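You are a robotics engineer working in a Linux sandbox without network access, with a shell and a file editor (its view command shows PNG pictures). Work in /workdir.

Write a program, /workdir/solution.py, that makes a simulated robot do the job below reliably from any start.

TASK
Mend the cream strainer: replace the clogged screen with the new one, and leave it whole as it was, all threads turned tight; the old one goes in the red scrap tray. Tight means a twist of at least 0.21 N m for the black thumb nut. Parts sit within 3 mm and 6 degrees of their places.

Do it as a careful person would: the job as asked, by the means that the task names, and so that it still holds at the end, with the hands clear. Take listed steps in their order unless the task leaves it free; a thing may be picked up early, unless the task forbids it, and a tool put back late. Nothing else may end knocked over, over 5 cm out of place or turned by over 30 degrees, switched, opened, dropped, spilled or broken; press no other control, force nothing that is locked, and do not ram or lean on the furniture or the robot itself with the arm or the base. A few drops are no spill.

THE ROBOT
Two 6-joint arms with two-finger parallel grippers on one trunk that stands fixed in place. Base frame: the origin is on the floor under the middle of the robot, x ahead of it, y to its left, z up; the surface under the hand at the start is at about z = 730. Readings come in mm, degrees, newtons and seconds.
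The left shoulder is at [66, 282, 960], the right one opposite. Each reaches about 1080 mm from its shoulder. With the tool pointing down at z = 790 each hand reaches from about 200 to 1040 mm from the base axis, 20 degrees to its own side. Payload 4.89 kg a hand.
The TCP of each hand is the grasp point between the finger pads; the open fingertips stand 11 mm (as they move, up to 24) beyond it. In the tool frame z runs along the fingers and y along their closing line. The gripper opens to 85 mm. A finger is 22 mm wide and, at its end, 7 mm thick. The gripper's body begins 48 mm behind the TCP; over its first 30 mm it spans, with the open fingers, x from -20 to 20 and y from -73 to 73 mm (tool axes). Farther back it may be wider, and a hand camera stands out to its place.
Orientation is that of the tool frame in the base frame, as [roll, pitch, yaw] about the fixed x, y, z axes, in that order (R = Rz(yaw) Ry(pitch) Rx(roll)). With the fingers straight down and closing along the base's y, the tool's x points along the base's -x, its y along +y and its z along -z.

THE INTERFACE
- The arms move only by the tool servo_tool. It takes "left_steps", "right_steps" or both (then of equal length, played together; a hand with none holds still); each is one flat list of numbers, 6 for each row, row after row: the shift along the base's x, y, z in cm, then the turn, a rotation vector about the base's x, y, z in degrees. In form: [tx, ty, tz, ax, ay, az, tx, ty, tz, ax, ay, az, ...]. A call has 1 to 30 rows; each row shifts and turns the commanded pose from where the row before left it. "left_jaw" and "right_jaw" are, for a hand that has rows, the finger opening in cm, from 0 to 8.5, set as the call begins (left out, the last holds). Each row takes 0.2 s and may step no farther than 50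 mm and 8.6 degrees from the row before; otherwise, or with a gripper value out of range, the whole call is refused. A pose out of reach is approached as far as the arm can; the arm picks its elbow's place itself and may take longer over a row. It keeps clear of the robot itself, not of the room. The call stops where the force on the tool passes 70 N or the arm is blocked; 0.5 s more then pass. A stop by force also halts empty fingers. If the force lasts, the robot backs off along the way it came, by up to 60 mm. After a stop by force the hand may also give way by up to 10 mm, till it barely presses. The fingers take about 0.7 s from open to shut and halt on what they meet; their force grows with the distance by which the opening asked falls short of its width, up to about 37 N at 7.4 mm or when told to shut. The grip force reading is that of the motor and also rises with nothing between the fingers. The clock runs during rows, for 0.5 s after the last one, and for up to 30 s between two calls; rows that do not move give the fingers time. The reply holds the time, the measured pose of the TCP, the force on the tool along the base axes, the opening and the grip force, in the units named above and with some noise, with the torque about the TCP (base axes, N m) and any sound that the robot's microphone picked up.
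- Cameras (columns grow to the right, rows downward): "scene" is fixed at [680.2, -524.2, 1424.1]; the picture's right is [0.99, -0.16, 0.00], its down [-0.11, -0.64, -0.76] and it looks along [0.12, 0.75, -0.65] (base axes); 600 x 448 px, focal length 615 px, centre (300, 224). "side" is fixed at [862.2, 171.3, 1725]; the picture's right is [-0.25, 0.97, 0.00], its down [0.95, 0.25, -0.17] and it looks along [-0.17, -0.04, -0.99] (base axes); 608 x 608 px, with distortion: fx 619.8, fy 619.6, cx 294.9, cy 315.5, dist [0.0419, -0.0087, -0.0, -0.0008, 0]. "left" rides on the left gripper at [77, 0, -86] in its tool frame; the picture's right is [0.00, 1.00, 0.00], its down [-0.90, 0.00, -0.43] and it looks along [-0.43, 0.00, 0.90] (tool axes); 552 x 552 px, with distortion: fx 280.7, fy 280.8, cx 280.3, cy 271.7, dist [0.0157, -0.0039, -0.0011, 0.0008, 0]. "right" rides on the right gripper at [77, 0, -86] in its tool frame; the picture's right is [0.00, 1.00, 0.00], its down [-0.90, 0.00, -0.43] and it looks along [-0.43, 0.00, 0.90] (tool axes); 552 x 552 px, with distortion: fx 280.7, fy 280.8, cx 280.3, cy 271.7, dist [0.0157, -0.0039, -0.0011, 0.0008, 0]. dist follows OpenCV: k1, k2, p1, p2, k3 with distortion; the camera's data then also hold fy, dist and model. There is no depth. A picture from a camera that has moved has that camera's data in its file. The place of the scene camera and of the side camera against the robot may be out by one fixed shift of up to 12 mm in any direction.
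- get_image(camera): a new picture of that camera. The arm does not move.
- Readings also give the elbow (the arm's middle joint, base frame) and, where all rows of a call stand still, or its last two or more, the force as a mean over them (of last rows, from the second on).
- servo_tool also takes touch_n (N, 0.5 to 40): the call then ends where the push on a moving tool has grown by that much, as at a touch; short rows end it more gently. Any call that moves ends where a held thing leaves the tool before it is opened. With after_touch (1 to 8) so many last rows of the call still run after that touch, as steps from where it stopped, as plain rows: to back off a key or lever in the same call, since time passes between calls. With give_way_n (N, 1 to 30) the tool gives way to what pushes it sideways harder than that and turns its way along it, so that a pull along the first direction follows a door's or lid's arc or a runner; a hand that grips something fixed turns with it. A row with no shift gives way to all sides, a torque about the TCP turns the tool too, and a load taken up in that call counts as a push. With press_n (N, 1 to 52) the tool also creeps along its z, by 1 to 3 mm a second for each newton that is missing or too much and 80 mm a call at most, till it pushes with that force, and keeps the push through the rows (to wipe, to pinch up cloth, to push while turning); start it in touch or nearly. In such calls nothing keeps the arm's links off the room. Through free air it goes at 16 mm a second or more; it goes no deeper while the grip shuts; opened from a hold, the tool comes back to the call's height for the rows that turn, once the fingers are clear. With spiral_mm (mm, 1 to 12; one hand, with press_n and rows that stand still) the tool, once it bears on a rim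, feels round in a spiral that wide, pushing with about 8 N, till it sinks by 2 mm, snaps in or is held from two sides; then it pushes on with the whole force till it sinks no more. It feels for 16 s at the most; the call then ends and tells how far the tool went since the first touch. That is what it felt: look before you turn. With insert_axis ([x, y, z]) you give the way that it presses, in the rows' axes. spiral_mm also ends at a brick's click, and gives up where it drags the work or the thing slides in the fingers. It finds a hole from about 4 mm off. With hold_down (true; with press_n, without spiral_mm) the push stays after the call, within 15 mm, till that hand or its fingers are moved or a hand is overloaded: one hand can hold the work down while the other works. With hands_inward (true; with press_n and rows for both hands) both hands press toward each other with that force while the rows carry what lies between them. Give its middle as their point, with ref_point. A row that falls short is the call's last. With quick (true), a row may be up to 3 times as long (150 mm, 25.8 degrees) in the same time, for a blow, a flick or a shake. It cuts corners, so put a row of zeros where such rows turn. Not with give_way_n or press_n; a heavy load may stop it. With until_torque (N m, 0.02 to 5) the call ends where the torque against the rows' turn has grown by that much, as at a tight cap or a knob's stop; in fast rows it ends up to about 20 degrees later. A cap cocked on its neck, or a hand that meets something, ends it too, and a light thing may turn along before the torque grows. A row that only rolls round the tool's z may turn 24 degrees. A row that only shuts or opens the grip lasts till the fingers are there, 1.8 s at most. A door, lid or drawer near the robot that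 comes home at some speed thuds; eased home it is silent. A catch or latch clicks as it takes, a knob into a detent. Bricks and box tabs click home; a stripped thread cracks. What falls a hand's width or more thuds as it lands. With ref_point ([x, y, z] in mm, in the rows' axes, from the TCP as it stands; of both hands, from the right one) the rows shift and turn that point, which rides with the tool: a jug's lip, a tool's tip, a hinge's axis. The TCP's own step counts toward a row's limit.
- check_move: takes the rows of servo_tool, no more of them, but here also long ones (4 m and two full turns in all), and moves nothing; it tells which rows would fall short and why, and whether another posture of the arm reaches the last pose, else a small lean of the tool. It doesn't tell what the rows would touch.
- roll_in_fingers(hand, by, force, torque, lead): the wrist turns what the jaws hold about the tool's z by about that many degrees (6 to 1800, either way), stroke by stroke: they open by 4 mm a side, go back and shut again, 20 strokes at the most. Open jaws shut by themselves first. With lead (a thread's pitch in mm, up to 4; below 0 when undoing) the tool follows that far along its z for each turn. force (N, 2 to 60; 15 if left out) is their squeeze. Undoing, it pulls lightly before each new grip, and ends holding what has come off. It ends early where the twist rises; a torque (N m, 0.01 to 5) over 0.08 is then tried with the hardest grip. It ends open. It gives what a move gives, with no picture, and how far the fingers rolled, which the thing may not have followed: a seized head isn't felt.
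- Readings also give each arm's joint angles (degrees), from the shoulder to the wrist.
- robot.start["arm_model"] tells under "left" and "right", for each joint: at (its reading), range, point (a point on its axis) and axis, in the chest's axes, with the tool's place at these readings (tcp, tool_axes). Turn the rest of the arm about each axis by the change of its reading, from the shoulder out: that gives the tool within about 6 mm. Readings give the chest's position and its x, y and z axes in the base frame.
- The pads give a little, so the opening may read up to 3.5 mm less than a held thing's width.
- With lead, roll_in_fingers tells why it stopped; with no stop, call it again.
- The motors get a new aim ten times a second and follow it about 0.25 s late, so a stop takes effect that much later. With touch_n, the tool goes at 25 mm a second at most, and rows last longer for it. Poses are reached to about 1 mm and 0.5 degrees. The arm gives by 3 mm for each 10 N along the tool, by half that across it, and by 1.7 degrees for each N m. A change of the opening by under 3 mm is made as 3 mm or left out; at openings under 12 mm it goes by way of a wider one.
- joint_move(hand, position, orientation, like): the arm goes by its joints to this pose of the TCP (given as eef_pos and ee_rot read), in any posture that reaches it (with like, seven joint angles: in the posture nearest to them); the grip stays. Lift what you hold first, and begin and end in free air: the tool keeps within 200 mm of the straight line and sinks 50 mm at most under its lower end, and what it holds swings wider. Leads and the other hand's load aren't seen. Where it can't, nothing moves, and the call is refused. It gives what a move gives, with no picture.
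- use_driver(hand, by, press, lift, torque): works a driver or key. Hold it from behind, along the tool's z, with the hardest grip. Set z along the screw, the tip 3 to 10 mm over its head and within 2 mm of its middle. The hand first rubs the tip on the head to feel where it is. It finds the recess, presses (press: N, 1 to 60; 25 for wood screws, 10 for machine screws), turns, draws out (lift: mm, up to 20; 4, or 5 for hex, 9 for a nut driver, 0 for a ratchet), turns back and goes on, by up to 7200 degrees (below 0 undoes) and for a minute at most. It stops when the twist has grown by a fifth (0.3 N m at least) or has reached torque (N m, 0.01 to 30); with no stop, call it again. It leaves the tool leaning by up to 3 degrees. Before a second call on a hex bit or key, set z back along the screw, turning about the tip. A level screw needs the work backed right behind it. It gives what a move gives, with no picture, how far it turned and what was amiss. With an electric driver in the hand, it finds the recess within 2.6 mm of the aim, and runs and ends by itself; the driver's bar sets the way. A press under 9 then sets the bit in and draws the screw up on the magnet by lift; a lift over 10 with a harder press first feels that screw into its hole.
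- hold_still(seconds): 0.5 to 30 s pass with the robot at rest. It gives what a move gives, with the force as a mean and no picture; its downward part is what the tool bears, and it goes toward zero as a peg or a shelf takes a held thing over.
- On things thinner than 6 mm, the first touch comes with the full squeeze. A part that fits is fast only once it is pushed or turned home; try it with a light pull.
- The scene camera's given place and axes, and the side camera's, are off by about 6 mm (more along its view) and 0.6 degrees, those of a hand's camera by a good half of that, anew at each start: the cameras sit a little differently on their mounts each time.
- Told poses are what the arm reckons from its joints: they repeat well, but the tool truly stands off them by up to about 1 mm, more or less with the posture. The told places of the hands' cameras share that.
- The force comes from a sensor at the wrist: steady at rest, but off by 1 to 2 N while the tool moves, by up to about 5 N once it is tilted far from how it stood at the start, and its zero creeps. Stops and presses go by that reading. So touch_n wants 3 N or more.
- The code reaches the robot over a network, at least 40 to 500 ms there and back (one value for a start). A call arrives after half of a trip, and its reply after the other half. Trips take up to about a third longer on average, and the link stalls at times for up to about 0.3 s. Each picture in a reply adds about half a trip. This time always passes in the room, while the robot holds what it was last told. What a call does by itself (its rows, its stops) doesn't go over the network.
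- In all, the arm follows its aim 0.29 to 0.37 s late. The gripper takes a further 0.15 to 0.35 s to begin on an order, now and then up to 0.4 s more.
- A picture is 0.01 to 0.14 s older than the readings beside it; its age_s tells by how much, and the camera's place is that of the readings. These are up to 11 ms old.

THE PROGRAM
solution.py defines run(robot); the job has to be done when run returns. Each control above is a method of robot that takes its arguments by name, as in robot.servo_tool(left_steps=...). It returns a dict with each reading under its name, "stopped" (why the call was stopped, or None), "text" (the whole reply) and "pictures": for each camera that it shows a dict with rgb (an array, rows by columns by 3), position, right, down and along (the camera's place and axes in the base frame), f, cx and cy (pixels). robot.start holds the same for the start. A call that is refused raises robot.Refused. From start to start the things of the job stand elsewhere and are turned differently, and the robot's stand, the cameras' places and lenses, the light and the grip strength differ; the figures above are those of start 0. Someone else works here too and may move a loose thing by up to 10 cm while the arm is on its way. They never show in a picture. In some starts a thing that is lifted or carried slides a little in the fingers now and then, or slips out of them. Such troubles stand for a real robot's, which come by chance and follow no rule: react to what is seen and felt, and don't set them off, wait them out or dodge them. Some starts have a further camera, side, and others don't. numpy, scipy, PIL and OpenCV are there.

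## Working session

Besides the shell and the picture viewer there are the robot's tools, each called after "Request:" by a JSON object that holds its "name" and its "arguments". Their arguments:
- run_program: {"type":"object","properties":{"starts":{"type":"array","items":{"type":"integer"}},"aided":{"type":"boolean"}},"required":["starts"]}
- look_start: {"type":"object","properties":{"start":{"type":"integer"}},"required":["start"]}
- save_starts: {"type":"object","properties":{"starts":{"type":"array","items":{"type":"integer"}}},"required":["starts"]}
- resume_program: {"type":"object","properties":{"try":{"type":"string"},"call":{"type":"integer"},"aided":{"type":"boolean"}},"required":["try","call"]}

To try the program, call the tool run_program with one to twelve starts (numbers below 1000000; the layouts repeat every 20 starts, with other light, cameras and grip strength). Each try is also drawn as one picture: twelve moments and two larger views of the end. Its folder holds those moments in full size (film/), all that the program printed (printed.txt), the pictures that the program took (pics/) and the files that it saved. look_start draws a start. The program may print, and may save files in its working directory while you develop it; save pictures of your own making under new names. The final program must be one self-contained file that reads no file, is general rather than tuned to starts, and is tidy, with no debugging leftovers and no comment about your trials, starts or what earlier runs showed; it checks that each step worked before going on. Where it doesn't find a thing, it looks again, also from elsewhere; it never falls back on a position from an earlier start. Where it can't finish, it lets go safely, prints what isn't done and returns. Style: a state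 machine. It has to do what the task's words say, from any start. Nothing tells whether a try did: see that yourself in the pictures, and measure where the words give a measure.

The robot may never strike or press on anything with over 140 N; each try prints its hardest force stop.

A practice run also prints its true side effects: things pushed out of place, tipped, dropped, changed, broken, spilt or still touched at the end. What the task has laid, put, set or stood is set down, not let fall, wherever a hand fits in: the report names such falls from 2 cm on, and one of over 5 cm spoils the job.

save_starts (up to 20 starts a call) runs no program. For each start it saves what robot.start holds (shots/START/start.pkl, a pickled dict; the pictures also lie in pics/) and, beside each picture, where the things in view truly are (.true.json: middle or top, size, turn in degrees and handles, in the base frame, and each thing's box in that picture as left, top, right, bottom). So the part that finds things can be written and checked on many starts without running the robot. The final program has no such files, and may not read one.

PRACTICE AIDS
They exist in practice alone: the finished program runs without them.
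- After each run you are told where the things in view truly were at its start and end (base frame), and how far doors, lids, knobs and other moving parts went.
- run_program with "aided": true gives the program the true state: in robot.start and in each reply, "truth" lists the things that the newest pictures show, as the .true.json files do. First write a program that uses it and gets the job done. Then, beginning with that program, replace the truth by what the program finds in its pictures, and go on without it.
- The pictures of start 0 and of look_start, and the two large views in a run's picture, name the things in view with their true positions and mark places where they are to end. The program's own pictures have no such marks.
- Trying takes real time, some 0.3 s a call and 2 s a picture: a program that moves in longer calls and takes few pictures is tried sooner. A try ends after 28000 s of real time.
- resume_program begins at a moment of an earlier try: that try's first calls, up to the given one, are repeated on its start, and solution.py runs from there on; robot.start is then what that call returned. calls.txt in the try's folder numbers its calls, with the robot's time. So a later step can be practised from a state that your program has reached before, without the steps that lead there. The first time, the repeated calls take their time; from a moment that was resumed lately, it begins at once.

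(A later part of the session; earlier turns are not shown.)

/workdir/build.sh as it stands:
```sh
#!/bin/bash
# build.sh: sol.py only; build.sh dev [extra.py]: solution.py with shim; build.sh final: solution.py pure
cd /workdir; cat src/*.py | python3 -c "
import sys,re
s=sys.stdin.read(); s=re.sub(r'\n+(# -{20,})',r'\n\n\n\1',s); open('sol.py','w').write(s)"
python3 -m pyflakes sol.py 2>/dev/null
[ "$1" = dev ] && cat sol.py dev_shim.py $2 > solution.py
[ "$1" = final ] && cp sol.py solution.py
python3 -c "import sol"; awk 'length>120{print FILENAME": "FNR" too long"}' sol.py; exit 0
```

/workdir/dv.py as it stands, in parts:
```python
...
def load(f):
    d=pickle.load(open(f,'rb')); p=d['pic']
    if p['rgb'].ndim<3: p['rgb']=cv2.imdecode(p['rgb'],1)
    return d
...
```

View /workdir/runs/023_start247/film.png

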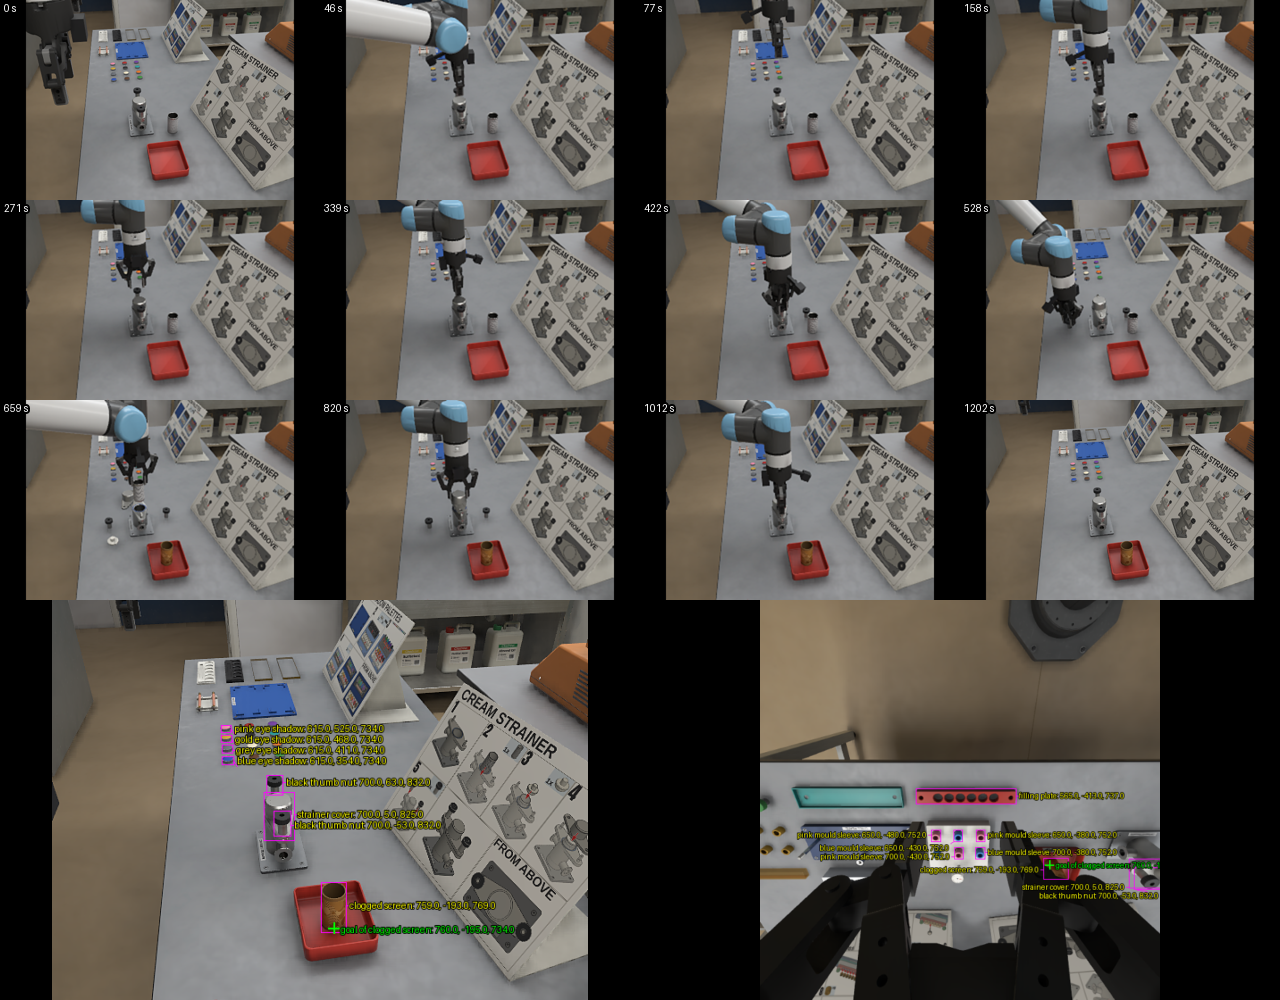

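```bash
cd /workdir && sed -n '226,250p' runs/023_start247/calls.txt | grep get_image | tr '\n' ';'; python3 - <<'E'
import glob,cv2,numpy as np,json
fs=sorted(glob.glob('/workdir/runs/023_start247/pics/*_left.png')+glob.glob('/workdir/runs/023_start247/pics/*_right.png'))
fs=[f for f in fs if not f.split('/')[-1].startswith('000')]
calls=[l.split() for l in open('/workdir/runs/023_start247/calls.txt') if 'get_image' in l]
print(len(fs),len(calls))
idx=[i for i,c in enumerate(calls) if 226<=int(c[0])<=250]
ims=[]
for i in idx[:8]:
    im=cv2.resize(cv2.imread(fs[i]),(320,320)); p=json.load(open(fs[i][:-4]+'.json'))['position']
    cv2.putText(im,f"{calls[i][0]} {np.round(p).astype(int).tolist()}",(4,14),0,.45,(0,255,0),1); ims.append(im)
while len(ims)%4: ims.append(ims[0]*0)
cv2.imwrite('/workdir/tmp/a.png',np.vstack([np.hstack(ims[i:i+4]) for i in range(0,len(ims),4)]))
E
```

```text
228 713.0 s get_image;231 718.9 s get_image;233 724.6 s get_image;236 730.0 s get_image;238 734.5 s get_image;240 739.0 s get_image;242 771.6 s get_image;244 776.2 s get_image;246 780.8 s get_image;248 794.6 s get_image;250 800.2 s get_image;72 72
```

View /workdir/tmp/a.png

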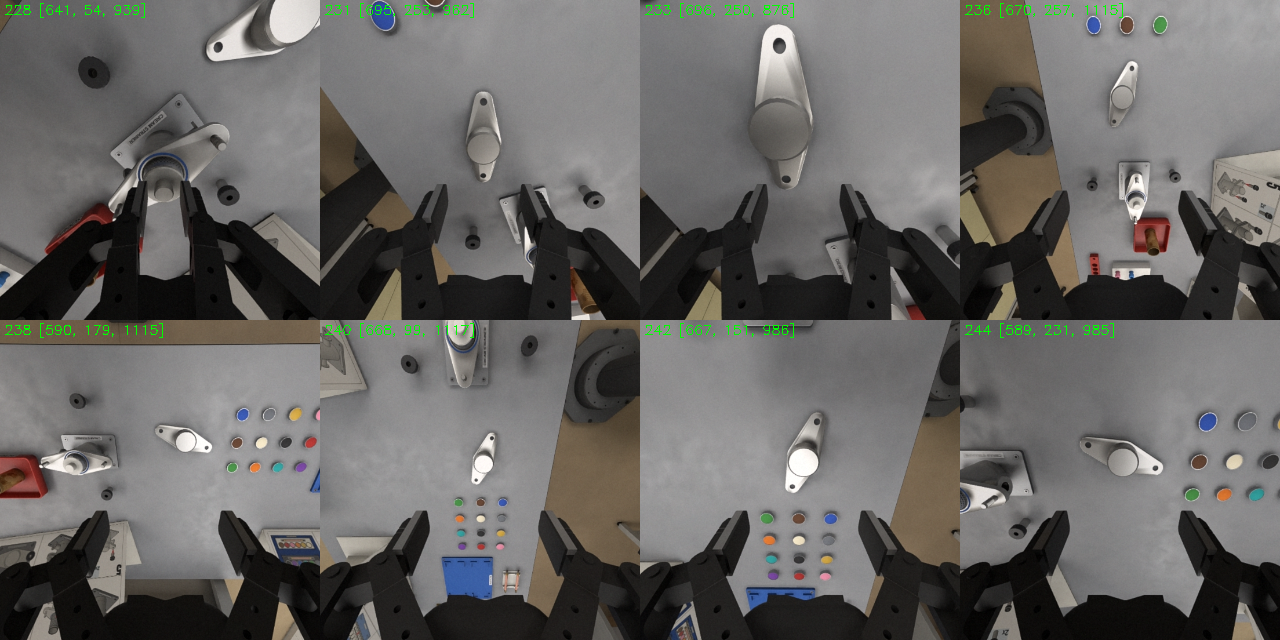

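Request:
{"name": "run_program", "arguments": {"starts": [260,261,263,264,265,268,271,272,273,274,276,278]}}

```text
start 260: the program ran to its end; ended at 925 s after 406 calls; force stops 0; side effects: none; picture: runs/024_start260/film.png
truly, at the start (base frame, mm): new screen middle [797.0, 216.0, 765.0], turned -70.0 degrees; strainer cover middle [750.0, 105.0, 825.0], turned -90.0 degrees; black thumb nut middle [750.0, 163.0, 832.0], turned -90.0 degrees; black thumb nut middle [750.0, 47.0, 832.0], turned -90.0 degrees; scrap top [815.0, -17.0, 734.0], turned 4.0 degrees; pink mould sleeve middle [700.0, -280.0, 752.0], turned -90.0 degrees; filling plate middle [615.0, -313.0, 737.0], turned -90.0 degrees; blue mould sleeve middle [700.0, -330.0, 752.0], turned -90.0 degrees; blue mould sleeve middle [750.0, -280.0, 752.0], turned -90.0 degrees; blue eye shadow middle [665.0, 454.0, 734.0], turned -90.0 degrees; pink mould sleeve middle [750.0, -330.0, 752.0], turned -90.0 degrees; grey eye shadow middle [665.0, 511.0, 734.0], turned -90.0 degrees; pink mould sleeve middle [700.0, -380.0, 752.0], turned -90.0 degrees; sleeve rack middle [750.0, -330.0, 741.0], turned -90.0 degrees; brown eye shadow middle [727.0, 454.0, 734.0], turned -90.0 degrees; red scrap tray middle [815.0, -17.0, 745.0], turned 4.0 degrees
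truly, at the end (base frame, mm): new screen middle [751.0, 105.0, 787.0], turned -13.0 degrees; strainer cover middle [751.0, 105.0, 825.0], turned -90.0 degrees; black thumb nut middle [750.0, 163.0, 832.0], turned -122.0 degrees; black thumb nut middle [750.0, 47.0, 832.0], turned 174.0 degrees; clogged screen middle [815.0, -17.0, 769.0], turned -90.0 degrees; scrap top [815.0, -17.0, 734.0], turned 4.0 degrees; filling plate middle [615.0, -313.0, 737.0], turned -90.0 degrees; blue eye shadow middle [665.0, 454.0, 734.0], turned -90.0 degrees; drip pan middle [618.0, -565.0, 735.0], turned -90.0 degrees; grey eye shadow middle [665.0, 511.0, 734.0], turned -90.0 degrees; gold eye shadow middle [665.0, 568.0, 734.0], turned -90.0 degrees; pink mould sleeve middle [700.0, -280.0, 752.0], turned -90.0 degrees; brown eye shadow middle [727.0, 454.0, 734.0], turned -90.0 degrees; cream eye shadow middle [727.0, 511.0, 734.0], turned -90.0 degrees; pink eye shadow middle [665.0, 625.0, 734.0], turned -90.0 degrees; sleeve rack middle [750.0, -330.0, 741.0], turned -90.0 degrees
The second thumb nut is tight: it bore 0.29 N m.
The first thumb nut is tight: it bore 0.37 N m.
The strainer is mended, and the clogged screen is in the scrap tray.

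start 261: the program ran to its end; ended at 834 s after 388 calls; force stops 0; side effects: none; picture: runs/024_start261/film.png
truly, at the start (base frame, mm): new screen middle [665.0, 143.0, 765.0], turned 26.0 degrees; strainer cover middle [650.0, 5.0, 825.0], turned -90.0 degrees; black thumb nut middle [650.0, 63.0, 832.0], turned -90.0 degrees; black thumb nut middle [650.0, -53.0, 832.0], turned -90.0 degrees; scrap top [680.0, -131.0, 734.0], turned 31.0 degrees; dial thermometer middle [699.0, -431.0, 763.0], turned -90.0 degrees; blue mould sleeve middle [650.0, -380.0, 752.0], turned -90.0 degrees; pink mould sleeve middle [600.0, -380.0, 752.0], turned -90.0 degrees; pink mould sleeve middle [650.0, -430.0, 752.0], turned -90.0 degrees; blue mould sleeve middle [600.0, -430.0, 752.0], turned -90.0 degrees; sleeve rack middle [650.0, -430.0, 741.0], turned -90.0 degrees; blue mould sleeve middle [650.0, -480.0, 752.0], turned -90.0 degrees; pink mould sleeve middle [600.0, -480.0, 752.0], turned -90.0 degrees; filling plate middle [515.0, -413.0, 737.0], turned -90.0 degrees; red scrap tray middle [680.0, -131.0, 745.0], turned 31.0 degrees; blue eye shadow middle [565.0, 354.0, 734.0], turned -90.0 degrees
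truly, at the end (base frame, mm): new screen middle [650.0, 4.0, 787.0], turned 69.0 degrees; strainer cover middle [650.0, 5.0, 825.0], turned -90.0 degrees; black thumb nut middle [650.0, 63.0, 832.0], turned -112.0 degrees; black thumb nut middle [650.0, -53.0, 832.0], turned 179.0 degrees; clogged screen middle [679.0, -131.0, 769.0], turned -90.0 degrees; scrap top [680.0, -131.0, 734.0], turned 31.0 degrees; filling plate middle [515.0, -413.0, 737.0], turned -90.0 degrees; blue mould sleeve middle [600.0, -430.0, 752.0], turned -90.0 degrees; pink mould sleeve middle [600.0, -380.0, 752.0], turned -90.0 degrees; grey eye shadow middle [565.0, 411.0, 734.0], turned -90.0 degrees; pink mould sleeve middle [600.0, -480.0, 752.0], turned -90.0 degrees; gold eye shadow middle [565.0, 468.0, 734.0], turned -90.0 degrees; blue eye shadow middle [565.0, 354.0, 734.0], turned -90.0 degrees; pink mould sleeve middle [650.0, -430.0, 752.0], turned -90.0 degrees; blue mould sleeve middle [650.0, -380.0, 752.0], turned -90.0 degrees; blue mould sleeve middle [650.0, -480.0, 752.0], turned -90.0 degrees
The second thumb nut is tight: it bore 0.51 N m.
The first thumb nut is tight: it bore 0.46 N m.
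The strainer is mended, and the clogged screen is in the scrap tray.

start 263: the program ran to its end; ended at 897 s after 407 calls; force stops 0; side effects: none; picture: runs/024_start263/film.png
truly, at the start (base frame, mm): new screen middle [510.0, 67.0, 765.0], turned -96.0 degrees; strainer cover middle [650.0, -45.0, 825.0], turned -90.0 degrees; black thumb nut middle [650.0, 13.0, 832.0], turned -90.0 degrees; black thumb nut middle [650.0, -103.0, 832.0], turned -90.0 degrees; scrap top [641.0, -167.0, 734.0], turned -177.0 degrees; pink mould sleeve middle [600.0, -430.0, 752.0], turned -90.0 degrees; blue mould sleeve middle [650.0, -430.0, 752.0], turned -90.0 degrees; red scrap tray middle [641.0, -167.0, 745.0], turned -177.0 degrees; dial thermometer middle [699.0, -481.0, 763.0], turned -90.0 degrees; blue mould sleeve middle [600.0, -480.0, 752.0], turned -90.0 degrees; pink mould sleeve middle [650.0, -480.0, 752.0], turned -90.0 degrees; filling plate middle [515.0, -463.0, 737.0], turned -90.0 degrees; sleeve rack middle [650.0, -480.0, 741.0], turned -90.0 degrees; blue eye shadow middle [565.0, 304.0, 734.0], turned -90.0 degrees; pink mould sleeve middle [600.0, -530.0, 752.0], turned -90.0 degrees; blue mould sleeve middle [650.0, -530.0, 752.0], turned -90.0 degrees
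truly, at the end (base frame, mm): new screen middle [651.0, -45.0, 787.0], turned 174.0 degrees; strainer cover middle [651.0, -45.0, 825.0], turned -90.0 degrees; black thumb nut middle [650.0, 13.0, 832.0], turned -28.0 degrees; black thumb nut middle [650.0, -103.0, 832.0], turned 105.0 degrees; clogged screen middle [640.0, -166.0, 769.0], turned -90.0 degrees; scrap top [641.0, -167.0, 734.0], turned -177.0 degrees; filling plate middle [515.0, -463.0, 737.0], turned -90.0 degrees; pink mould sleeve middle [600.0, -430.0, 752.0], turned -90.0 degrees; gold eye shadow middle [565.0, 418.0, 734.0], turned -90.0 degrees; blue mould sleeve middle [600.0, -480.0, 752.0], turned -90.0 degrees; pink eye shadow middle [565.0, 475.0, 734.0], turned -90.0 degrees; grey eye shadow middle [565.0, 361.0, 734.0], turned -90.0 degrees; pink mould sleeve middle [600.0, -530.0, 752.0], turned -90.0 degrees; blue eye shadow middle [565.0, 304.0, 734.0], turned -90.0 degrees; blue mould sleeve middle [650.0, -430.0, 752.0], turned -90.0 degrees; black eye shadow middle [627.0, 418.0, 734.0], turned -90.0 degrees
The second thumb nut is tight: it bore 0.43 N m.
The first thumb nut is tight: it bore 0.52 N m.
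The strainer is mended, and the clogged screen is in the scrap tray.

start 264: the program ran to its end; ended at 929 s after 400 calls; force stops 0; side effects: none; picture: runs/024_start264/film.png
truly, at the start (base frame, mm): new screen middle [832.0, 112.0, 765.0], turned 110.0 degrees; strainer cover middle [700.0, 55.0, 825.0], turned -90.0 degrees; black thumb nut middle [700.0, 113.0, 832.0], turned -90.0 degrees; black thumb nut middle [700.0, -3.0, 832.0], turned -90.0 degrees; scrap top [689.0, -93.0, 734.0], turned 13.0 degrees; blue eye shadow middle [615.0, 404.0, 734.0], turned -90.0 degrees; red scrap tray middle [689.0, -93.0, 745.0], turned 13.0 degrees; pink mould sleeve middle [650.0, -330.0, 752.0], turned -90.0 degrees; brown eye shadow middle [677.0, 404.0, 734.0], turned -90.0 degrees; grey eye shadow middle [615.0, 461.0, 734.0], turned -90.0 degrees; blue mould sleeve middle [700.0, -330.0, 752.0], turned -90.0 degrees; filling plate middle [565.0, -363.0, 737.0], turned -90.0 degrees; blue mould sleeve middle [650.0, -380.0, 752.0], turned -90.0 degrees; green eye shadow middle [739.0, 404.0, 734.0], turned -90.0 degrees; cream eye shadow middle [677.0, 461.0, 734.0], turned -90.0 degrees
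truly, at the end (base frame, mm): new screen middle [701.0, 55.0, 787.0], turned -179.0 degrees; strainer cover middle [700.0, 55.0, 825.0], turned -90.0 degrees; black thumb nut middle [700.0, 113.0, 832.0], turned -95.0 degrees; black thumb nut middle [700.0, -3.0, 832.0], turned 175.0 degrees; clogged screen middle [688.0, -93.0, 769.0], turned -90.0 degrees; scrap top [689.0, -93.0, 734.0], turned 13.0 degrees; filling plate middle [565.0, -363.0, 737.0], turned -90.0 degrees; blue eye shadow middle [615.0, 404.0, 734.0], turned -90.0 degrees; pink mould sleeve middle [650.0, -430.0, 752.0], turned -90.0 degrees; grey eye shadow middle [615.0, 461.0, 734.0], turned -90.0 degrees; blue mould sleeve middle [650.0, -380.0, 752.0], turned -90.0 degrees; pink mould sleeve middle [650.0, -330.0, 752.0], turned -90.0 degrees; blue mould sleeve middle [700.0, -430.0, 752.0], turned -90.0 degrees; pink mould sleeve middle [700.0, -380.0, 752.0], turned -90.0 degrees; brown eye shadow middle [677.0, 404.0, 734.0], turned -90.0 degrees; drip pan middle [568.0, -615.0, 735.0], turned -90.0 degrees
The second thumb nut is tight: it bore 0.50 N m.
The first thumb nut is tight: it bore 0.27 N m.
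The strainer is mended, and the clogged screen is in the scrap tray.

start 265: the program ran to its end; ended at 968 s after 412 calls; force stops 0; side effects: none; picture: runs/024_start265/film.png
truly, at the start (base frame, mm): new screen middle [577.0, 33.0, 765.0], turned 26.0 degrees; strainer cover middle [700.0, 55.0, 825.0], turned -90.0 degrees; black thumb nut middle [700.0, 113.0, 832.0], turned -90.0 degrees; black thumb nut middle [700.0, -3.0, 832.0], turned -90.0 degrees; scrap top [760.0, -145.0, 734.0], turned -90.0 degrees; blue eye shadow middle [615.0, 404.0, 734.0], turned -90.0 degrees; brown eye shadow middle [677.0, 404.0, 734.0], turned -90.0 degrees; grey eye shadow middle [615.0, 461.0, 734.0], turned -90.0 degrees; cream eye shadow middle [677.0, 461.0, 734.0], turned -90.0 degrees; green eye shadow middle [739.0, 404.0, 734.0], turned -90.0 degrees; orange eye shadow middle [739.0, 461.0, 734.0], turned -90.0 degrees; pink mould sleeve middle [650.0, -330.0, 752.0], turned -90.0 degrees; gold eye shadow middle [615.0, 518.0, 734.0], turned -90.0 degrees; black eye shadow middle [677.0, 518.0, 734.0], turned -90.0 degrees; blue mould sleeve middle [700.0, -330.0, 752.0], turned -90.0 degrees; teal eye shadow middle [739.0, 518.0, 734.0], turned -90.0 degrees
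truly, at the end (base frame, mm): new screen middle [700.0, 55.0, 787.0], turned 25.0 degrees; strainer cover middle [700.0, 55.0, 825.0], turned -90.0 degrees; black thumb nut middle [700.0, 113.0, 832.0], turned 76.0 degrees; black thumb nut middle [700.0, -3.0, 832.0], turned 158.0 degrees; clogged screen middle [759.0, -144.0, 769.0], turned -110.0 degrees; scrap top [760.0, -145.0, 734.0], turned -90.0 degrees; filling plate middle [565.0, -363.0, 737.0], turned -90.0 degrees; blue eye shadow middle [615.0, 404.0, 734.0], turned -90.0 degrees; pink mould sleeve middle [650.0, -430.0, 752.0], turned -90.0 degrees; grey eye shadow middle [615.0, 461.0, 734.0], turned -90.0 degrees; blue mould sleeve middle [650.0, -380.0, 752.0], turned -90.0 degrees; pink mould sleeve middle [650.0, -330.0, 752.0], turned -90.0 degrees; gold eye shadow middle [615.0, 518.0, 734.0], turned -90.0 degrees; blue mould sleeve middle [700.0, -430.0, 752.0], turned -90.0 degrees; pink eye shadow middle [615.0, 575.0, 734.0], turned -90.0 degrees; pink mould sleeve middle [700.0, -380.0, 752.0], turned -90.0 degrees
Setback in 'fit the new screen': the new screen isn't where it was
The second thumb nut is tight: it bore 0.40 N m.
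The first thumb nut is tight: it bore 0.43 N m.
The strainer is mended, and the clogged screen is in the scrap tray.

start 268: the program ran to its end; ended at 1004 s after 394 calls; force stops 0; side effects: none; picture: runs/024_start268/film.png
truly, at the start (base frame, mm): new screen middle [735.0, 221.0, 765.0], turned -48.0 degrees; strainer cover middle [700.0, -45.0, 825.0], turned -90.0 degrees; black thumb nut middle [700.0, 13.0, 832.0], turned -90.0 degrees; black thumb nut middle [700.0, -103.0, 832.0], turned -90.0 degrees; scrap top [672.0, -188.0, 734.0], turned 177.0 degrees; blue eye shadow middle [615.0, 304.0, 734.0], turned -90.0 degrees; grey eye shadow middle [615.0, 361.0, 734.0], turned -90.0 degrees; brown eye shadow middle [677.0, 304.0, 734.0], turned -90.0 degrees; red scrap tray middle [672.0, -188.0, 745.0], turned 177.0 degrees; cream eye shadow middle [677.0, 361.0, 734.0], turned -90.0 degrees; gold eye shadow middle [615.0, 418.0, 734.0], turned -90.0 degrees; green eye shadow middle [739.0, 304.0, 734.0], turned -90.0 degrees; black eye shadow middle [677.0, 418.0, 734.0], turned -90.0 degrees; orange eye shadow middle [739.0, 361.0, 734.0], turned -90.0 degrees
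truly, at the end (base frame, mm): new screen middle [700.0, -45.0, 787.0], turned 10.0 degrees; strainer cover middle [700.0, -45.0, 825.0], turned -90.0 degrees; black thumb nut middle [700.0, 13.0, 832.0], turned -98.0 degrees; black thumb nut middle [700.0, -103.0, 832.0], turned -142.0 degrees; clogged screen middle [672.0, -186.0, 769.0], turned -90.0 degrees; scrap top [672.0, -188.0, 734.0], turned 177.0 degrees; filling plate middle [565.0, -463.0, 737.0], turned -90.0 degrees; pink mould sleeve middle [650.0, -430.0, 752.0], turned -90.0 degrees; grey eye shadow middle [615.0, 361.0, 734.0], turned -90.0 degrees; blue mould sleeve middle [650.0, -480.0, 752.0], turned -90.0 degrees; pink mould sleeve middle [650.0, -530.0, 752.0], turned -90.0 degrees; blue eye shadow middle [615.0, 304.0, 734.0], turned -90.0 degrees; blue mould sleeve middle [700.0, -430.0, 752.0], turned -90.0 degrees; pink mould sleeve middle [700.0, -480.0, 752.0], turned -90.0 degrees; cream eye shadow middle [677.0, 361.0, 734.0], turned -90.0 degrees; blue mould sleeve middle [700.0, -530.0, 752.0], turned -90.0 degrees
The second thumb nut is tight: it bore 0.32 N m.
The first thumb nut is tight: it bore 0.31 N m.
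The strainer is mended, and the clogged screen is in the scrap tray.

start 271: the program ran to its end; ended at 866 s after 393 calls; force stops 0; side effects: none; picture: runs/024_start271/film.png
truly, at the start (base frame, mm): new screen middle [725.0, 92.0, 765.0], turned 136.0 degrees; strainer cover middle [750.0, -45.0, 825.0], turned -90.0 degrees; black thumb nut middle [750.0, 13.0, 832.0], turned -90.0 degrees; black thumb nut middle [750.0, -103.0, 832.0], turned -90.0 degrees; scrap top [781.0, -178.0, 734.0], turned 22.0 degrees; blue eye shadow middle [665.0, 304.0, 734.0], turned -90.0 degrees; brown eye shadow middle [727.0, 304.0, 734.0], turned -90.0 degrees; grey eye shadow middle [665.0, 361.0, 734.0], turned -90.0 degrees; cream eye shadow middle [727.0, 361.0, 734.0], turned -90.0 degrees; green eye shadow middle [789.0, 304.0, 734.0], turned -90.0 degrees; gold eye shadow middle [665.0, 418.0, 734.0], turned -90.0 degrees; orange eye shadow middle [789.0, 361.0, 734.0], turned -90.0 degrees; black eye shadow middle [727.0, 418.0, 734.0], turned -90.0 degrees; teal eye shadow middle [789.0, 418.0, 734.0], turned -90.0 degrees; pink eye shadow middle [665.0, 475.0, 734.0], turned -90.0 degrees; red eye shadow middle [727.0, 475.0, 734.0], turned -90.0 degrees
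truly, at the end (base frame, mm): new screen middle [750.0, -45.0, 787.0], turned 78.0 degrees; strainer cover middle [751.0, -45.0, 825.0], turned -90.0 degrees; black thumb nut middle [750.0, 13.0, 832.0], turned -23.0 degrees; black thumb nut middle [750.0, -103.0, 832.0], turned -178.0 degrees; clogged screen middle [781.0, -178.0, 769.0], turned -90.0 degrees; scrap top [781.0, -178.0, 734.0], turned 22.0 degrees; filling plate middle [615.0, -463.0, 737.0], turned -90.0 degrees; gold eye shadow middle [665.0, 418.0, 734.0], turned -90.0 degrees; pink eye shadow middle [665.0, 475.0, 734.0], turned -90.0 degrees; grey eye shadow middle [665.0, 361.0, 734.0], turned -90.0 degrees; pink mould sleeve middle [700.0, -430.0, 752.0], turned -90.0 degrees; blue mould sleeve middle [700.0, -480.0, 752.0], turned -90.0 degrees; blue eye shadow middle [665.0, 304.0, 734.0], turned -90.0 degrees; pink mould sleeve middle [700.0, -530.0, 752.0], turned -90.0 degrees; double-ended brush middle [598.0, 645.0, 743.0], turned -90.0 degrees; black eye shadow middle [727.0, 418.0, 734.0], turned -90.0 degrees
The second thumb nut is tight: it bore 0.47 N m.
The first thumb nut is tight: it bore 0.52 N m.
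The strainer is mended, and the clogged screen is in the scrap tray.

start 272: the program ran to its end; ended at 859 s after 394 calls; force stops 0; side effects: none; picture: runs/024_start272/film.png
truly, at the start (base frame, mm): new screen middle [563.0, 176.0, 765.0], turned -166.0 degrees; strainer cover middle [650.0, 5.0, 825.0], turned -90.0 degrees; black thumb nut middle [650.0, 63.0, 832.0], turned -90.0 degrees; black thumb nut middle [650.0, -53.0, 832.0], turned -90.0 degrees; scrap top [710.0, -195.0, 734.0], turned -90.0 degrees; dial thermometer middle [699.0, -431.0, 763.0], turned -90.0 degrees; blue mould sleeve middle [650.0, -380.0, 752.0], turned -90.0 degrees; pink mould sleeve middle [600.0, -380.0, 752.0], turned -90.0 degrees; pink mould sleeve middle [650.0, -430.0, 752.0], turned -90.0 degrees; blue mould sleeve middle [600.0, -430.0, 752.0], turned -90.0 degrees; sleeve rack middle [650.0, -430.0, 741.0], turned -90.0 degrees; blue mould sleeve middle [650.0, -480.0, 752.0], turned -90.0 degrees; pink mould sleeve middle [600.0, -480.0, 752.0], turned -90.0 degrees; red scrap tray middle [710.0, -195.0, 745.0], turned -90.0 degrees; filling plate middle [515.0, -413.0, 737.0], turned -90.0 degrees; blue eye shadow middle [565.0, 354.0, 734.0], turned -90.0 degrees
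truly, at the end (base frame, mm): new screen middle [650.0, 5.0, 787.0], turned 135.0 degrees; strainer cover middle [650.0, 5.0, 825.0], turned -90.0 degrees; black thumb nut middle [650.0, 63.0, 832.0], turned -22.0 degrees; black thumb nut middle [650.0, -53.0, 832.0], turned 123.0 degrees; clogged screen middle [709.0, -193.0, 769.0], turned -110.0 degrees; scrap top [710.0, -195.0, 734.0], turned -90.0 degrees; filling plate middle [515.0, -413.0, 737.0], turned -90.0 degrees; blue mould sleeve middle [600.0, -430.0, 752.0], turned -90.0 degrees; pink mould sleeve middle [600.0, -380.0, 752.0], turned -90.0 degrees; pink mould sleeve middle [600.0, -480.0, 752.0], turned -90.0 degrees; grey eye shadow middle [565.0, 411.0, 734.0], turned -90.0 degrees; blue eye shadow middle [565.0, 354.0, 734.0], turned -90.0 degrees; pink mould sleeve middle [650.0, -430.0, 752.0], turned -90.0 degrees; blue mould sleeve middle [650.0, -380.0, 752.0], turned -90.0 degrees; blue mould sleeve middle [650.0, -480.0, 752.0], turned -90.0 degrees; dial thermometer middle [699.0, -431.0, 763.0], turned -90.0 degrees
The second thumb nut is tight: it bore 0.47 N m.
The first thumb nut is tight: it bore 0.48 N m.
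The strainer is mended, and the clogged screen is in the scrap tray.

start 273: the program ran to its end; ended at 896 s after 402 calls; force stops 0; side effects: none; picture: runs/024_start273/film.png
truly, at the start (base frame, mm): new screen middle [578.0, 58.0, 765.0], turned -134.0 degrees; strainer cover middle [650.0, -45.0, 825.0], turned -90.0 degrees; black thumb nut middle [650.0, 13.0, 832.0], turned -90.0 degrees; black thumb nut middle [650.0, -103.0, 832.0], turned -90.0 degrees; scrap top [674.0, -176.0, 734.0], turned -171.0 degrees; pink mould sleeve middle [600.0, -430.0, 752.0], turned -90.0 degrees; blue mould sleeve middle [650.0, -430.0, 752.0], turned -90.0 degrees; dial thermometer middle [699.0, -481.0, 763.0], turned -90.0 degrees; blue mould sleeve middle [600.0, -480.0, 752.0], turned -90.0 degrees; pink mould sleeve middle [650.0, -480.0, 752.0], turned -90.0 degrees; sleeve rack middle [650.0, -480.0, 741.0], turned -90.0 degrees; filling plate middle [515.0, -463.0, 737.0], turned -90.0 degrees; pink mould sleeve middle [600.0, -530.0, 752.0], turned -90.0 degrees; blue mould sleeve middle [650.0, -530.0, 752.0], turned -90.0 degrees; red scrap tray middle [674.0, -176.0, 745.0], turned -171.0 degrees; blue eye shadow middle [565.0, 304.0, 734.0], turned -90.0 degrees
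truly, at the end (base frame, mm): new screen middle [651.0, -45.0, 787.0], turned -49.0 degrees; strainer cover middle [650.0, -46.0, 825.0], turned -90.0 degrees; black thumb nut middle [650.0, 13.0, 832.0], turned -102.0 degrees; black thumb nut middle [650.0, -103.0, 832.0], turned 149.0 degrees; clogged screen middle [673.0, -176.0, 769.0], turned -90.0 degrees; scrap top [674.0, -176.0, 734.0], turned -171.0 degrees; filling plate middle [515.0, -463.0, 737.0], turned -90.0 degrees; pink mould sleeve middle [600.0, -430.0, 752.0], turned -90.0 degrees; gold eye shadow middle [565.0, 418.0, 734.0], turned -90.0 degrees; blue mould sleeve middle [600.0, -480.0, 752.0], turned -90.0 degrees; pink eye shadow middle [565.0, 475.0, 734.0], turned -90.0 degrees; grey eye shadow middle [565.0, 361.0, 734.0], turned -90.0 degrees; pink mould sleeve middle [600.0, -530.0, 752.0], turned -90.0 degrees; blue eye shadow middle [565.0, 304.0, 734.0], turned -90.0 degrees; blue mould sleeve middle [650.0, -430.0, 752.0], turned -90.0 degrees; pink mould sleeve middle [650.0, -480.0, 752.0], turned -90.0 degrees
The second thumb nut is tight: it bore 0.46 N m.
The first thumb nut is tight: it bore 0.27 N m.
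The strainer is mended, and the clogged screen is in the scrap tray.

start 274: the program ran to its end; ended at 1058 s after 404 calls; force stops 0; side effects: none; picture: runs/024_start274/film.png
truly, at the start (base frame, mm): new screen middle [597.0, 159.0, 765.0], turned -135.0 degrees; strainer cover middle [700.0, 55.0, 825.0], turned -90.0 degrees; black thumb nut middle [700.0, 113.0, 832.0], turned -90.0 degrees; black thumb nut middle [700.0, -3.0, 832.0], turned -90.0 degrees; scrap top [770.0, -72.0, 734.0], turned 92.0 degrees; blue eye shadow middle [615.0, 404.0, 734.0], turned -90.0 degrees; brown eye shadow middle [677.0, 404.0, 734.0], turned -90.0 degrees; grey eye shadow middle [615.0, 461.0, 734.0], turned -90.0 degrees; green eye shadow middle [739.0, 404.0, 734.0], turned -90.0 degrees; pink mould sleeve middle [650.0, -330.0, 752.0], turned -90.0 degrees; cream eye shadow middle [677.0, 461.0, 734.0], turned -90.0 degrees; blue mould sleeve middle [700.0, -330.0, 752.0], turned -90.0 degrees; filling plate middle [565.0, -363.0, 737.0], turned -90.0 degrees; red scrap tray middle [770.0, -72.0, 745.0], turned 92.0 degrees; orange eye shadow middle [739.0, 461.0, 734.0], turned -90.0 degrees; gold eye shadow middle [615.0, 518.0, 734.0], turned -90.0 degrees
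truly, at the end (base frame, mm): new screen middle [701.0, 54.0, 787.0], turned -60.0 degrees; strainer cover middle [700.0, 55.0, 825.0], turned -90.0 degrees; black thumb nut middle [700.0, 113.0, 832.0], turned -92.0 degrees; black thumb nut middle [700.0, -3.0, 832.0], turned 168.0 degrees; clogged screen middle [769.0, -71.0, 769.0], turned -90.0 degrees; scrap top [770.0, -72.0, 734.0], turned 92.0 degrees; filling plate middle [565.0, -363.0, 737.0], turned -90.0 degrees; pink mould sleeve middle [650.0, -430.0, 752.0], turned -90.0 degrees; blue mould sleeve middle [650.0, -380.0, 752.0], turned -90.0 degrees; pink mould sleeve middle [650.0, -330.0, 752.0], turned -90.0 degrees; gold eye shadow middle [615.0, 518.0, 734.0], turned -90.0 degrees; blue mould sleeve middle [700.0, -430.0, 752.0], turned -90.0 degrees; pink eye shadow middle [615.0, 575.0, 734.0], turned -90.0 degrees; pink mould sleeve middle [700.0, -380.0, 752.0], turned -90.0 degrees; drip pan middle [568.0, -615.0, 735.0], turned -90.0 degrees; blue mould sleeve middle [700.0, -330.0, 752.0], turned -90.0 degrees
Setback in 'screw on the thumb nuts': the first thumb nut slipped out of the fingers
The second thumb nut is tight: it bore 0.31 N m.
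The first thumb nut is tight: it bore 0.24 N m.
The strainer is mended, and the clogged screen is in the scrap tray.

start 276: the program ran to its end; ended at 950 s after 412 calls; force stops 0; side effects: none; picture: runs/024_start276/film.png
truly, at the start (base frame, mm): new screen middle [734.0, 130.0, 765.0], turned 25.0 degrees; strainer cover middle [650.0, 5.0, 825.0], turned -90.0 degrees; black thumb nut middle [650.0, 63.0, 832.0], turned -90.0 degrees; black thumb nut middle [650.0, -53.0, 832.0], turned -90.0 degrees; scrap top [681.0, -115.0, 734.0], turned -173.0 degrees; pink mould sleeve middle [600.0, -380.0, 752.0], turned -90.0 degrees; blue mould sleeve middle [650.0, -380.0, 752.0], turned -90.0 degrees; blue mould sleeve middle [600.0, -430.0, 752.0], turned -90.0 degrees; dial thermometer middle [699.0, -431.0, 763.0], turned -90.0 degrees; filling plate middle [515.0, -413.0, 737.0], turned -90.0 degrees; pink mould sleeve middle [650.0, -430.0, 752.0], turned -90.0 degrees; red scrap tray middle [681.0, -115.0, 745.0], turned -173.0 degrees; blue eye shadow middle [565.0, 354.0, 734.0], turned -90.0 degrees; sleeve rack middle [650.0, -430.0, 741.0], turned -90.0 degrees; pink mould sleeve middle [600.0, -480.0, 752.0], turned -90.0 degrees; brown eye shadow middle [627.0, 354.0, 734.0], turned -90.0 degrees
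truly, at the end (base frame, mm): new screen middle [650.0, 5.0, 787.0], turned 100.0 degrees; strainer cover middle [650.0, 5.0, 825.0], turned -90.0 degrees; black thumb nut middle [650.0, 63.0, 832.0], turned -100.0 degrees; black thumb nut middle [650.0, -53.0, 832.0], turned 116.0 degrees; clogged screen middle [680.0, -114.0, 769.0], turned -90.0 degrees; scrap top [681.0, -115.0, 734.0], turned -173.0 degrees; filling plate middle [515.0, -413.0, 737.0], turned -90.0 degrees; blue mould sleeve middle [600.0, -430.0, 752.0], turned -90.0 degrees; pink mould sleeve middle [600.0, -380.0, 752.0], turned -90.0 degrees; pink mould sleeve middle [600.0, -480.0, 752.0], turned -90.0 degrees; pink mould sleeve middle [650.0, -430.0, 752.0], turned -90.0 degrees; blue mould sleeve middle [650.0, -380.0, 752.0], turned -90.0 degrees; blue mould sleeve middle [650.0, -480.0, 752.0], turned -90.0 degrees; dial thermometer middle [699.0, -431.0, 763.0], turned -90.0 degrees; sleeve rack middle [650.0, -430.0, 741.0], turned -90.0 degrees; drip pan middle [518.0, -665.0, 735.0], turned -90.0 degrees
The second thumb nut is tight: it bore 0.61 N m.
The first thumb nut is tight: it bore 0.28 N m.
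The strainer is mended, and the clogged screen is in the scrap tray.

start 278: the program ran to its end; ended at 899 s after 394 calls; force stops 0; side effects: none; picture: runs/024_start278/film.png
truly, at the start (base frame, mm): new screen middle [564.0, -88.0, 765.0], turned 41.0 degrees; strainer cover middle [650.0, 5.0, 825.0], turned -90.0 degrees; black thumb nut middle [650.0, 63.0, 832.0], turned -90.0 degrees; black thumb nut middle [650.0, -53.0, 832.0], turned -90.0 degrees; scrap top [731.0, -105.0, 734.0], turned 18.0 degrees; dial thermometer middle [699.0, -431.0, 763.0], turned -90.0 degrees; blue mould sleeve middle [650.0, -380.0, 752.0], turned -90.0 degrees; pink mould sleeve middle [600.0, -380.0, 752.0], turned -90.0 degrees; pink mould sleeve middle [650.0, -430.0, 752.0], turned -90.0 degrees; blue mould sleeve middle [600.0, -430.0, 752.0], turned -90.0 degrees; sleeve rack middle [650.0, -430.0, 741.0], turned -90.0 degrees; blue mould sleeve middle [650.0, -480.0, 752.0], turned -90.0 degrees; pink mould sleeve middle [600.0, -480.0, 752.0], turned -90.0 degrees; filling plate middle [515.0, -413.0, 737.0], turned -90.0 degrees; blue eye shadow middle [565.0, 354.0, 734.0], turned -90.0 degrees; brown eye shadow middle [627.0, 354.0, 734.0], turned -90.0 degrees
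truly, at the end (base frame, mm): new screen middle [650.0, 5.0, 787.0], turned 136.0 degrees; strainer cover middle [650.0, 4.0, 825.0], turned -90.0 degrees; black thumb nut middle [650.0, 63.0, 832.0], turned -100.0 degrees; black thumb nut middle [650.0, -53.0, 832.0], turned 171.0 degrees; clogged screen middle [729.0, -105.0, 769.0], turned -90.0 degrees; scrap top [731.0, -105.0, 734.0], turned 18.0 degrees; filling plate middle [515.0, -413.0, 737.0], turned -90.0 degrees; blue mould sleeve middle [600.0, -430.0, 752.0], turned -90.0 degrees; pink mould sleeve middle [600.0, -380.0, 752.0], turned -90.0 degrees; pink mould sleeve middle [600.0, -480.0, 752.0], turned -90.0 degrees; blue eye shadow middle [565.0, 354.0, 734.0], turned -90.0 degrees; pink mould sleeve middle [650.0, -430.0, 752.0], turned -90.0 degrees; blue mould sleeve middle [650.0, -380.0, 752.0], turned -90.0 degrees; blue mould sleeve middle [650.0, -480.0, 752.0], turned -90.0 degrees; dial thermometer middle [699.0, -431.0, 763.0], turned -90.0 degrees; brown eye shadow middle [627.0, 354.0, 734.0], turned -90.0 degrees
The second thumb nut is tight: it bore 0.50 N m.
The first thumb nut is tight: it bore 0.30 N m.
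The strainer is mended, and the clogged screen is in the scrap tray.
```

Request:
{"name": "resume_program", "arguments": {"try": "024_start274", "call": 404, "aided": true}}

```text
start 274: the program ran to its end; ended at 1209 s after 107 calls; force stops 0; side effects: none; picture: runs/025_start274/film.png
truly, at the start (base frame, mm): new screen middle [597.0, 159.0, 765.0], turned -135.0 degrees; strainer cover middle [700.0, 55.0, 825.0], turned -90.0 degrees; black thumb nut middle [700.0, 113.0, 832.0], turned -90.0 degrees; black thumb nut middle [700.0, -3.0, 832.0], turned -90.0 degrees; scrap top [770.0, -72.0, 734.0], turned 92.0 degrees; blue eye shadow middle [615.0, 404.0, 734.0], turned -90.0 degrees; brown eye shadow middle [677.0, 404.0, 734.0], turned -90.0 degrees; grey eye shadow middle [615.0, 461.0, 734.0], turned -90.0 degrees; green eye shadow middle [739.0, 404.0, 734.0], turned -90.0 degrees; pink mould sleeve middle [650.0, -330.0, 752.0], turned -90.0 degrees; cream eye shadow middle [677.0, 461.0, 734.0], turned -90.0 degrees; blue mould sleeve middle [700.0, -330.0, 752.0], turned -90.0 degrees; filling plate middle [565.0, -363.0, 737.0], turned -90.0 degrees; red scrap tray middle [770.0, -72.0, 745.0], turned 92.0 degrees; orange eye shadow middle [739.0, 461.0, 734.0], turned -90.0 degrees; gold eye shadow middle [615.0, 518.0, 734.0], turned -90.0 degrees
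truly, at the end (base frame, mm): new screen middle [701.0, 54.0, 787.0], turned -60.0 degrees; strainer cover middle [700.0, 55.0, 825.0], turned -90.0 degrees; black thumb nut middle [700.0, 113.0, 832.0], turned -96.0 degrees; black thumb nut middle [700.0, -3.0, 832.0], turned 164.0 degrees; clogged screen middle [769.0, -71.0, 769.0], turned -90.0 degrees; scrap top [770.0, -72.0, 734.0], turned 92.0 degrees; red scrap tray middle [770.0, -72.0, 745.0], turned 92.0 degrees; filling plate middle [565.0, -363.0, 737.0], turned -90.0 degrees; pink mould sleeve middle [650.0, -430.0, 752.0], turned -90.0 degrees; blue mould sleeve middle [650.0, -380.0, 752.0], turned -90.0 degrees; pink mould sleeve middle [650.0, -330.0, 752.0], turned -90.0 degrees; cream strainer leaflet middle [1021.0, 141.0, 863.0], turned -101.0 degrees; blue mould sleeve middle [700.0, -330.0, 752.0], turned -90.0 degrees; blue mould sleeve middle [700.0, -430.0, 752.0], turned -90.0 degrees; pink mould sleeve middle [700.0, -380.0, 752.0], turned -90.0 degrees; drip pan middle [568.0, -615.0, 735.0], turned -90.0 degrees
nut 113 Mz0 0.0 yaw -92.0
  0.36@-92.0 0.32@-92.0 0.22@-92.0 0.12@-92.0 0.19@-92.0 0.39@-92.0 0.49@-93.0 0.61@-93.0 0.53@-94.0 0.47@-94.0
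  0.29@-94.0 0.22@-94.0 0.1@-94.0 0.2@-94.0 0.42@-94.0 0.5@-95.0 0.5@-95.0 0.51@-96.0 0.44@-96.0 0.36@-96.0
nut -3 Mz0 0.01 yaw 168.0
  0.58@168.0 0.57@167.0 0.42@167.0 0.38@167.0 0.38@166.0 0.21@166.0 0.24@166.0 0.1@166.0 0.19@166.0 0.39@166.0
  0.48@166.0 0.46@166.0 0.38@165.0 0.29@165.0 0.25@165.0 0.19@165.0 0.1@165.0 0.29@165.0 0.4@165.0 0.51@164.0
```

```bash
cd /workdir && ./build.sh final && cmp solution.py final_024.py && echo restored
```

```text
restored
```

View /workdir/runs/024_start274/film.png

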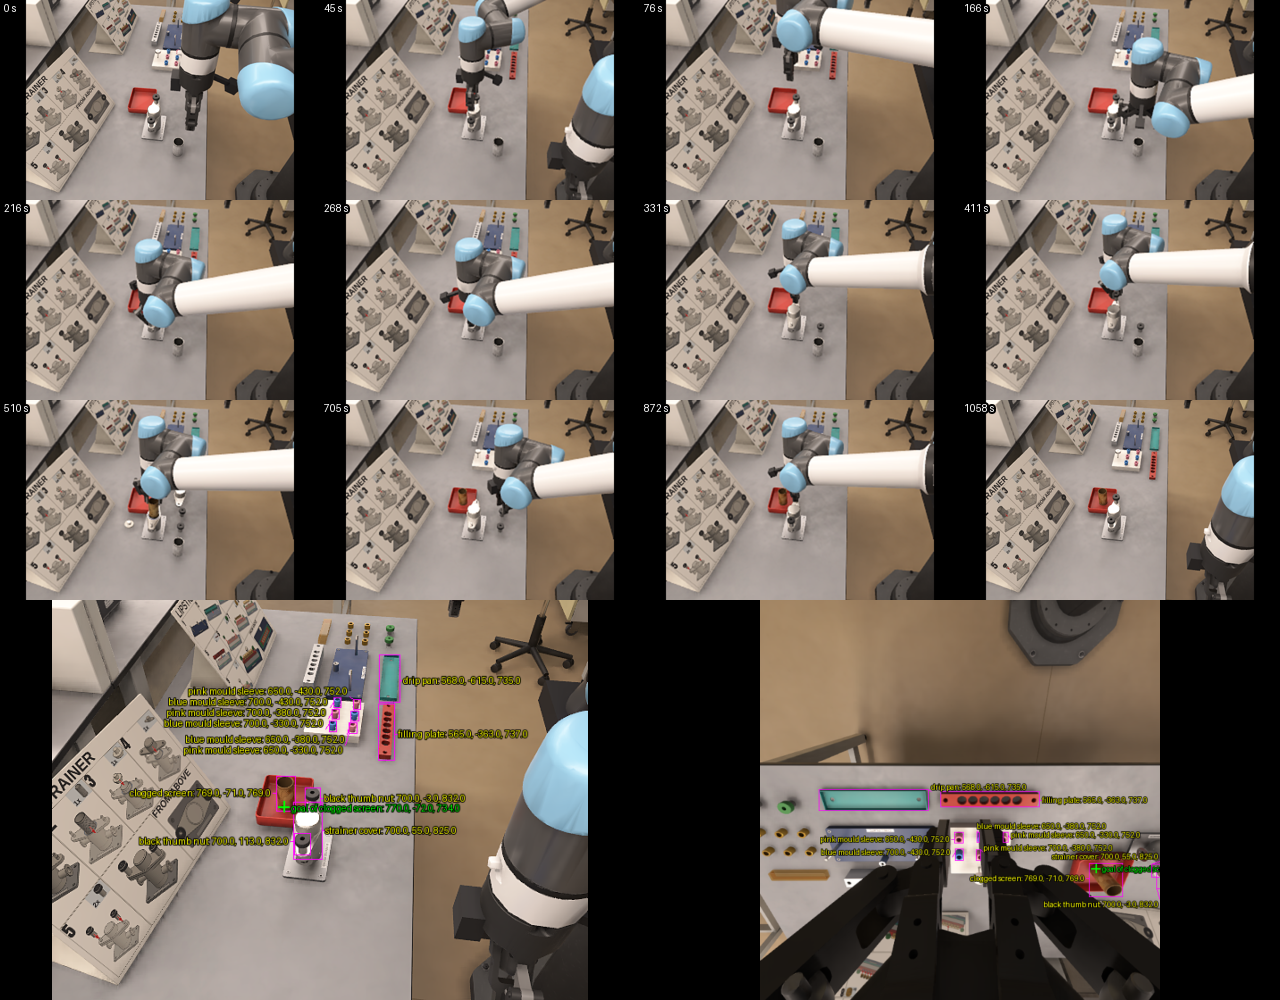

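```bash
cd /workdir; cmp solution.py final_024.py && echo same; grep -n "#" solution.py | cut -c1-150; python3 -m pyflakes solution.py; grep -n -i "start\b\|trial\|truth\|debug\|open(" solution.py | cut -c1-140
```

```text
same
20:# ---------------------------------------------------------------- geometry
226:# ---------------------------------------------------------------- the things
228:STUD = 58.0            # the studs' distance from the strainer's axis
229:FLANGE_TOP = 78.0      # heights are above the bench
233:THREAD_START = 91.0    # the foot of a nut that sits loose on its stud
266:    rests: tuple = (0,)        # the tilts at which it can rest on a flat surface
267:    pose: Pose = None          # None while its place isn't known
268:    bar: float = 0.45          # the agreement at which a picture counts as showing it in its place
296:    seat: tuple = (0, 0, 0)    # its foot when fitted, in the strainer's axes
297:    entry: float = 0.0         # its foot's height as it first meets the strainer
298:    hold: float = 0.0          # the TCP's height over its foot when it is gripped upright
299:    width: float = 0.0         # ... and its width there
300:    waists: tuple = ()         # (height over its foot, width) of the places to grip it by when fallen
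301:    reversible: bool = False   # whether either end may be its foot
314:# ---------------------------------------------------------------- the gripper
368:# ---------------------------------------------------------------- vision
370:FAINTEST_EDGE, CLEAR_EDGE = 0.008, 0.03     # change of shade per pixel
372:NEAR_SPANS = (3, 2, 1.5, 1.5)               # how far, in pixels, each round of a fit looks for edges
375:MAPPED_VIEWS = 3                            # edge and tone maps are large, so only those of the latest views are kept
655:# ---------------------------------------------------------------- the hands
658:MOST_TWIST = 150       # of the tool's yaw against the direction from the arm's base
659:ROLL_LIMIT = 155       # of the last joint, in strokes
685:        self.strainer = None       # the strainer's pose as this arm reckons it
688:        self.in_hand = None        # the load's pose in the tool's axes
689:        self.taken_at = None       # ... and in the room, as it was gripped
690:        self.blocked = []          # aims that the hand didn't get to
837:# ---------------------------------------------------------------- finding things
840:HIGH, LOW = 300, 170   # the TCP's heights over the bench for wide and for close pictures
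841:CARRY = 215            # ... and the greatest at which anything is carried
842:FAINT, PLAUSIBLE, CLEAR, CONVINCING = 0.33, 0.42, 0.55, 0.7      # degrees of agreement with the pictures
1004:                    thing.bar *= 0.5       # it hadn't moved, so it is merely hard to see
1068:# ---------------------------------------------------------------- handling things
1070:NUDGES = ((0, 0), (1.2, 0), (-1.2, 0), (0, 1.2), (0, -1.2), (2.4, 0), (-2.4, 0))      # tool axes
1071:BITES = (14, 7, 2.5)   # how far the fingertips go past the middle of a fallen part
1074:LOWEST_WRIST = 175     # over the bench
1075:CLASH = 200            # the cost of a pose at which the hand would touch something
1076:DETOUR = 60            # ... and of a grasp from which a fallen part has to be laid elsewhere first
1081:TIGHT_TORQUE = 0.235   # borne at rest; 0.21 counts as tight
1387:# ---------------------------------------------------------------- the job
1390:MOST_SETBACKS = 5      # in one state
1420:        self.step = STEPS[0]       # the step that is under way, also while recovering
233:THREAD_START = 91.0    # the foot of a nut that sits loose on its stud
678:        self.robot, self.side, self.reading = robot, side, robot.start
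679:        model = robot.start["arm_model"][side]
680:        self.base = np.add(robot.start["chest position"], model["point"][0])
683:        self.told_mount = self.mount = self.pose.inverse() * told_camera(robot.start["pictures"][side])
750:        start = self.pose
751:        swing = (self.twist(target) - self.twist(start)
752:                 + wrap(heading(target.t - self.base) - heading(start.t - self.base)))
753:        lean = rotation_vector(rotation(-UP * swing) @ target.R @ start.R.T)
755:        count = math.ceil(max(np.linalg.norm(target.t - start.t) / step,
757:        way = [Pose(rotation(UP * swing * share) @ rotation(lean * share) @ start.R,
758:                    start.t + share * (target.t - start.t)) for share in np.linspace(0, 1, count + 1)]
827:        fits = [refine(part.shape, start, [view], spread, NEAR_SPANS, others) for start in starts]
1295:            start = hand.pose
1299:            hand.move(start, 5)
1314:        height = np.clip(nut.pose.t[2], seat.t[2], self.z + THREAD_START)
1341:        """Start a nut on its thread and run it down until it meets the cover."""
1346:        self.insert(nut, THREAD_START)
python3.13: No module named pyflakes
```

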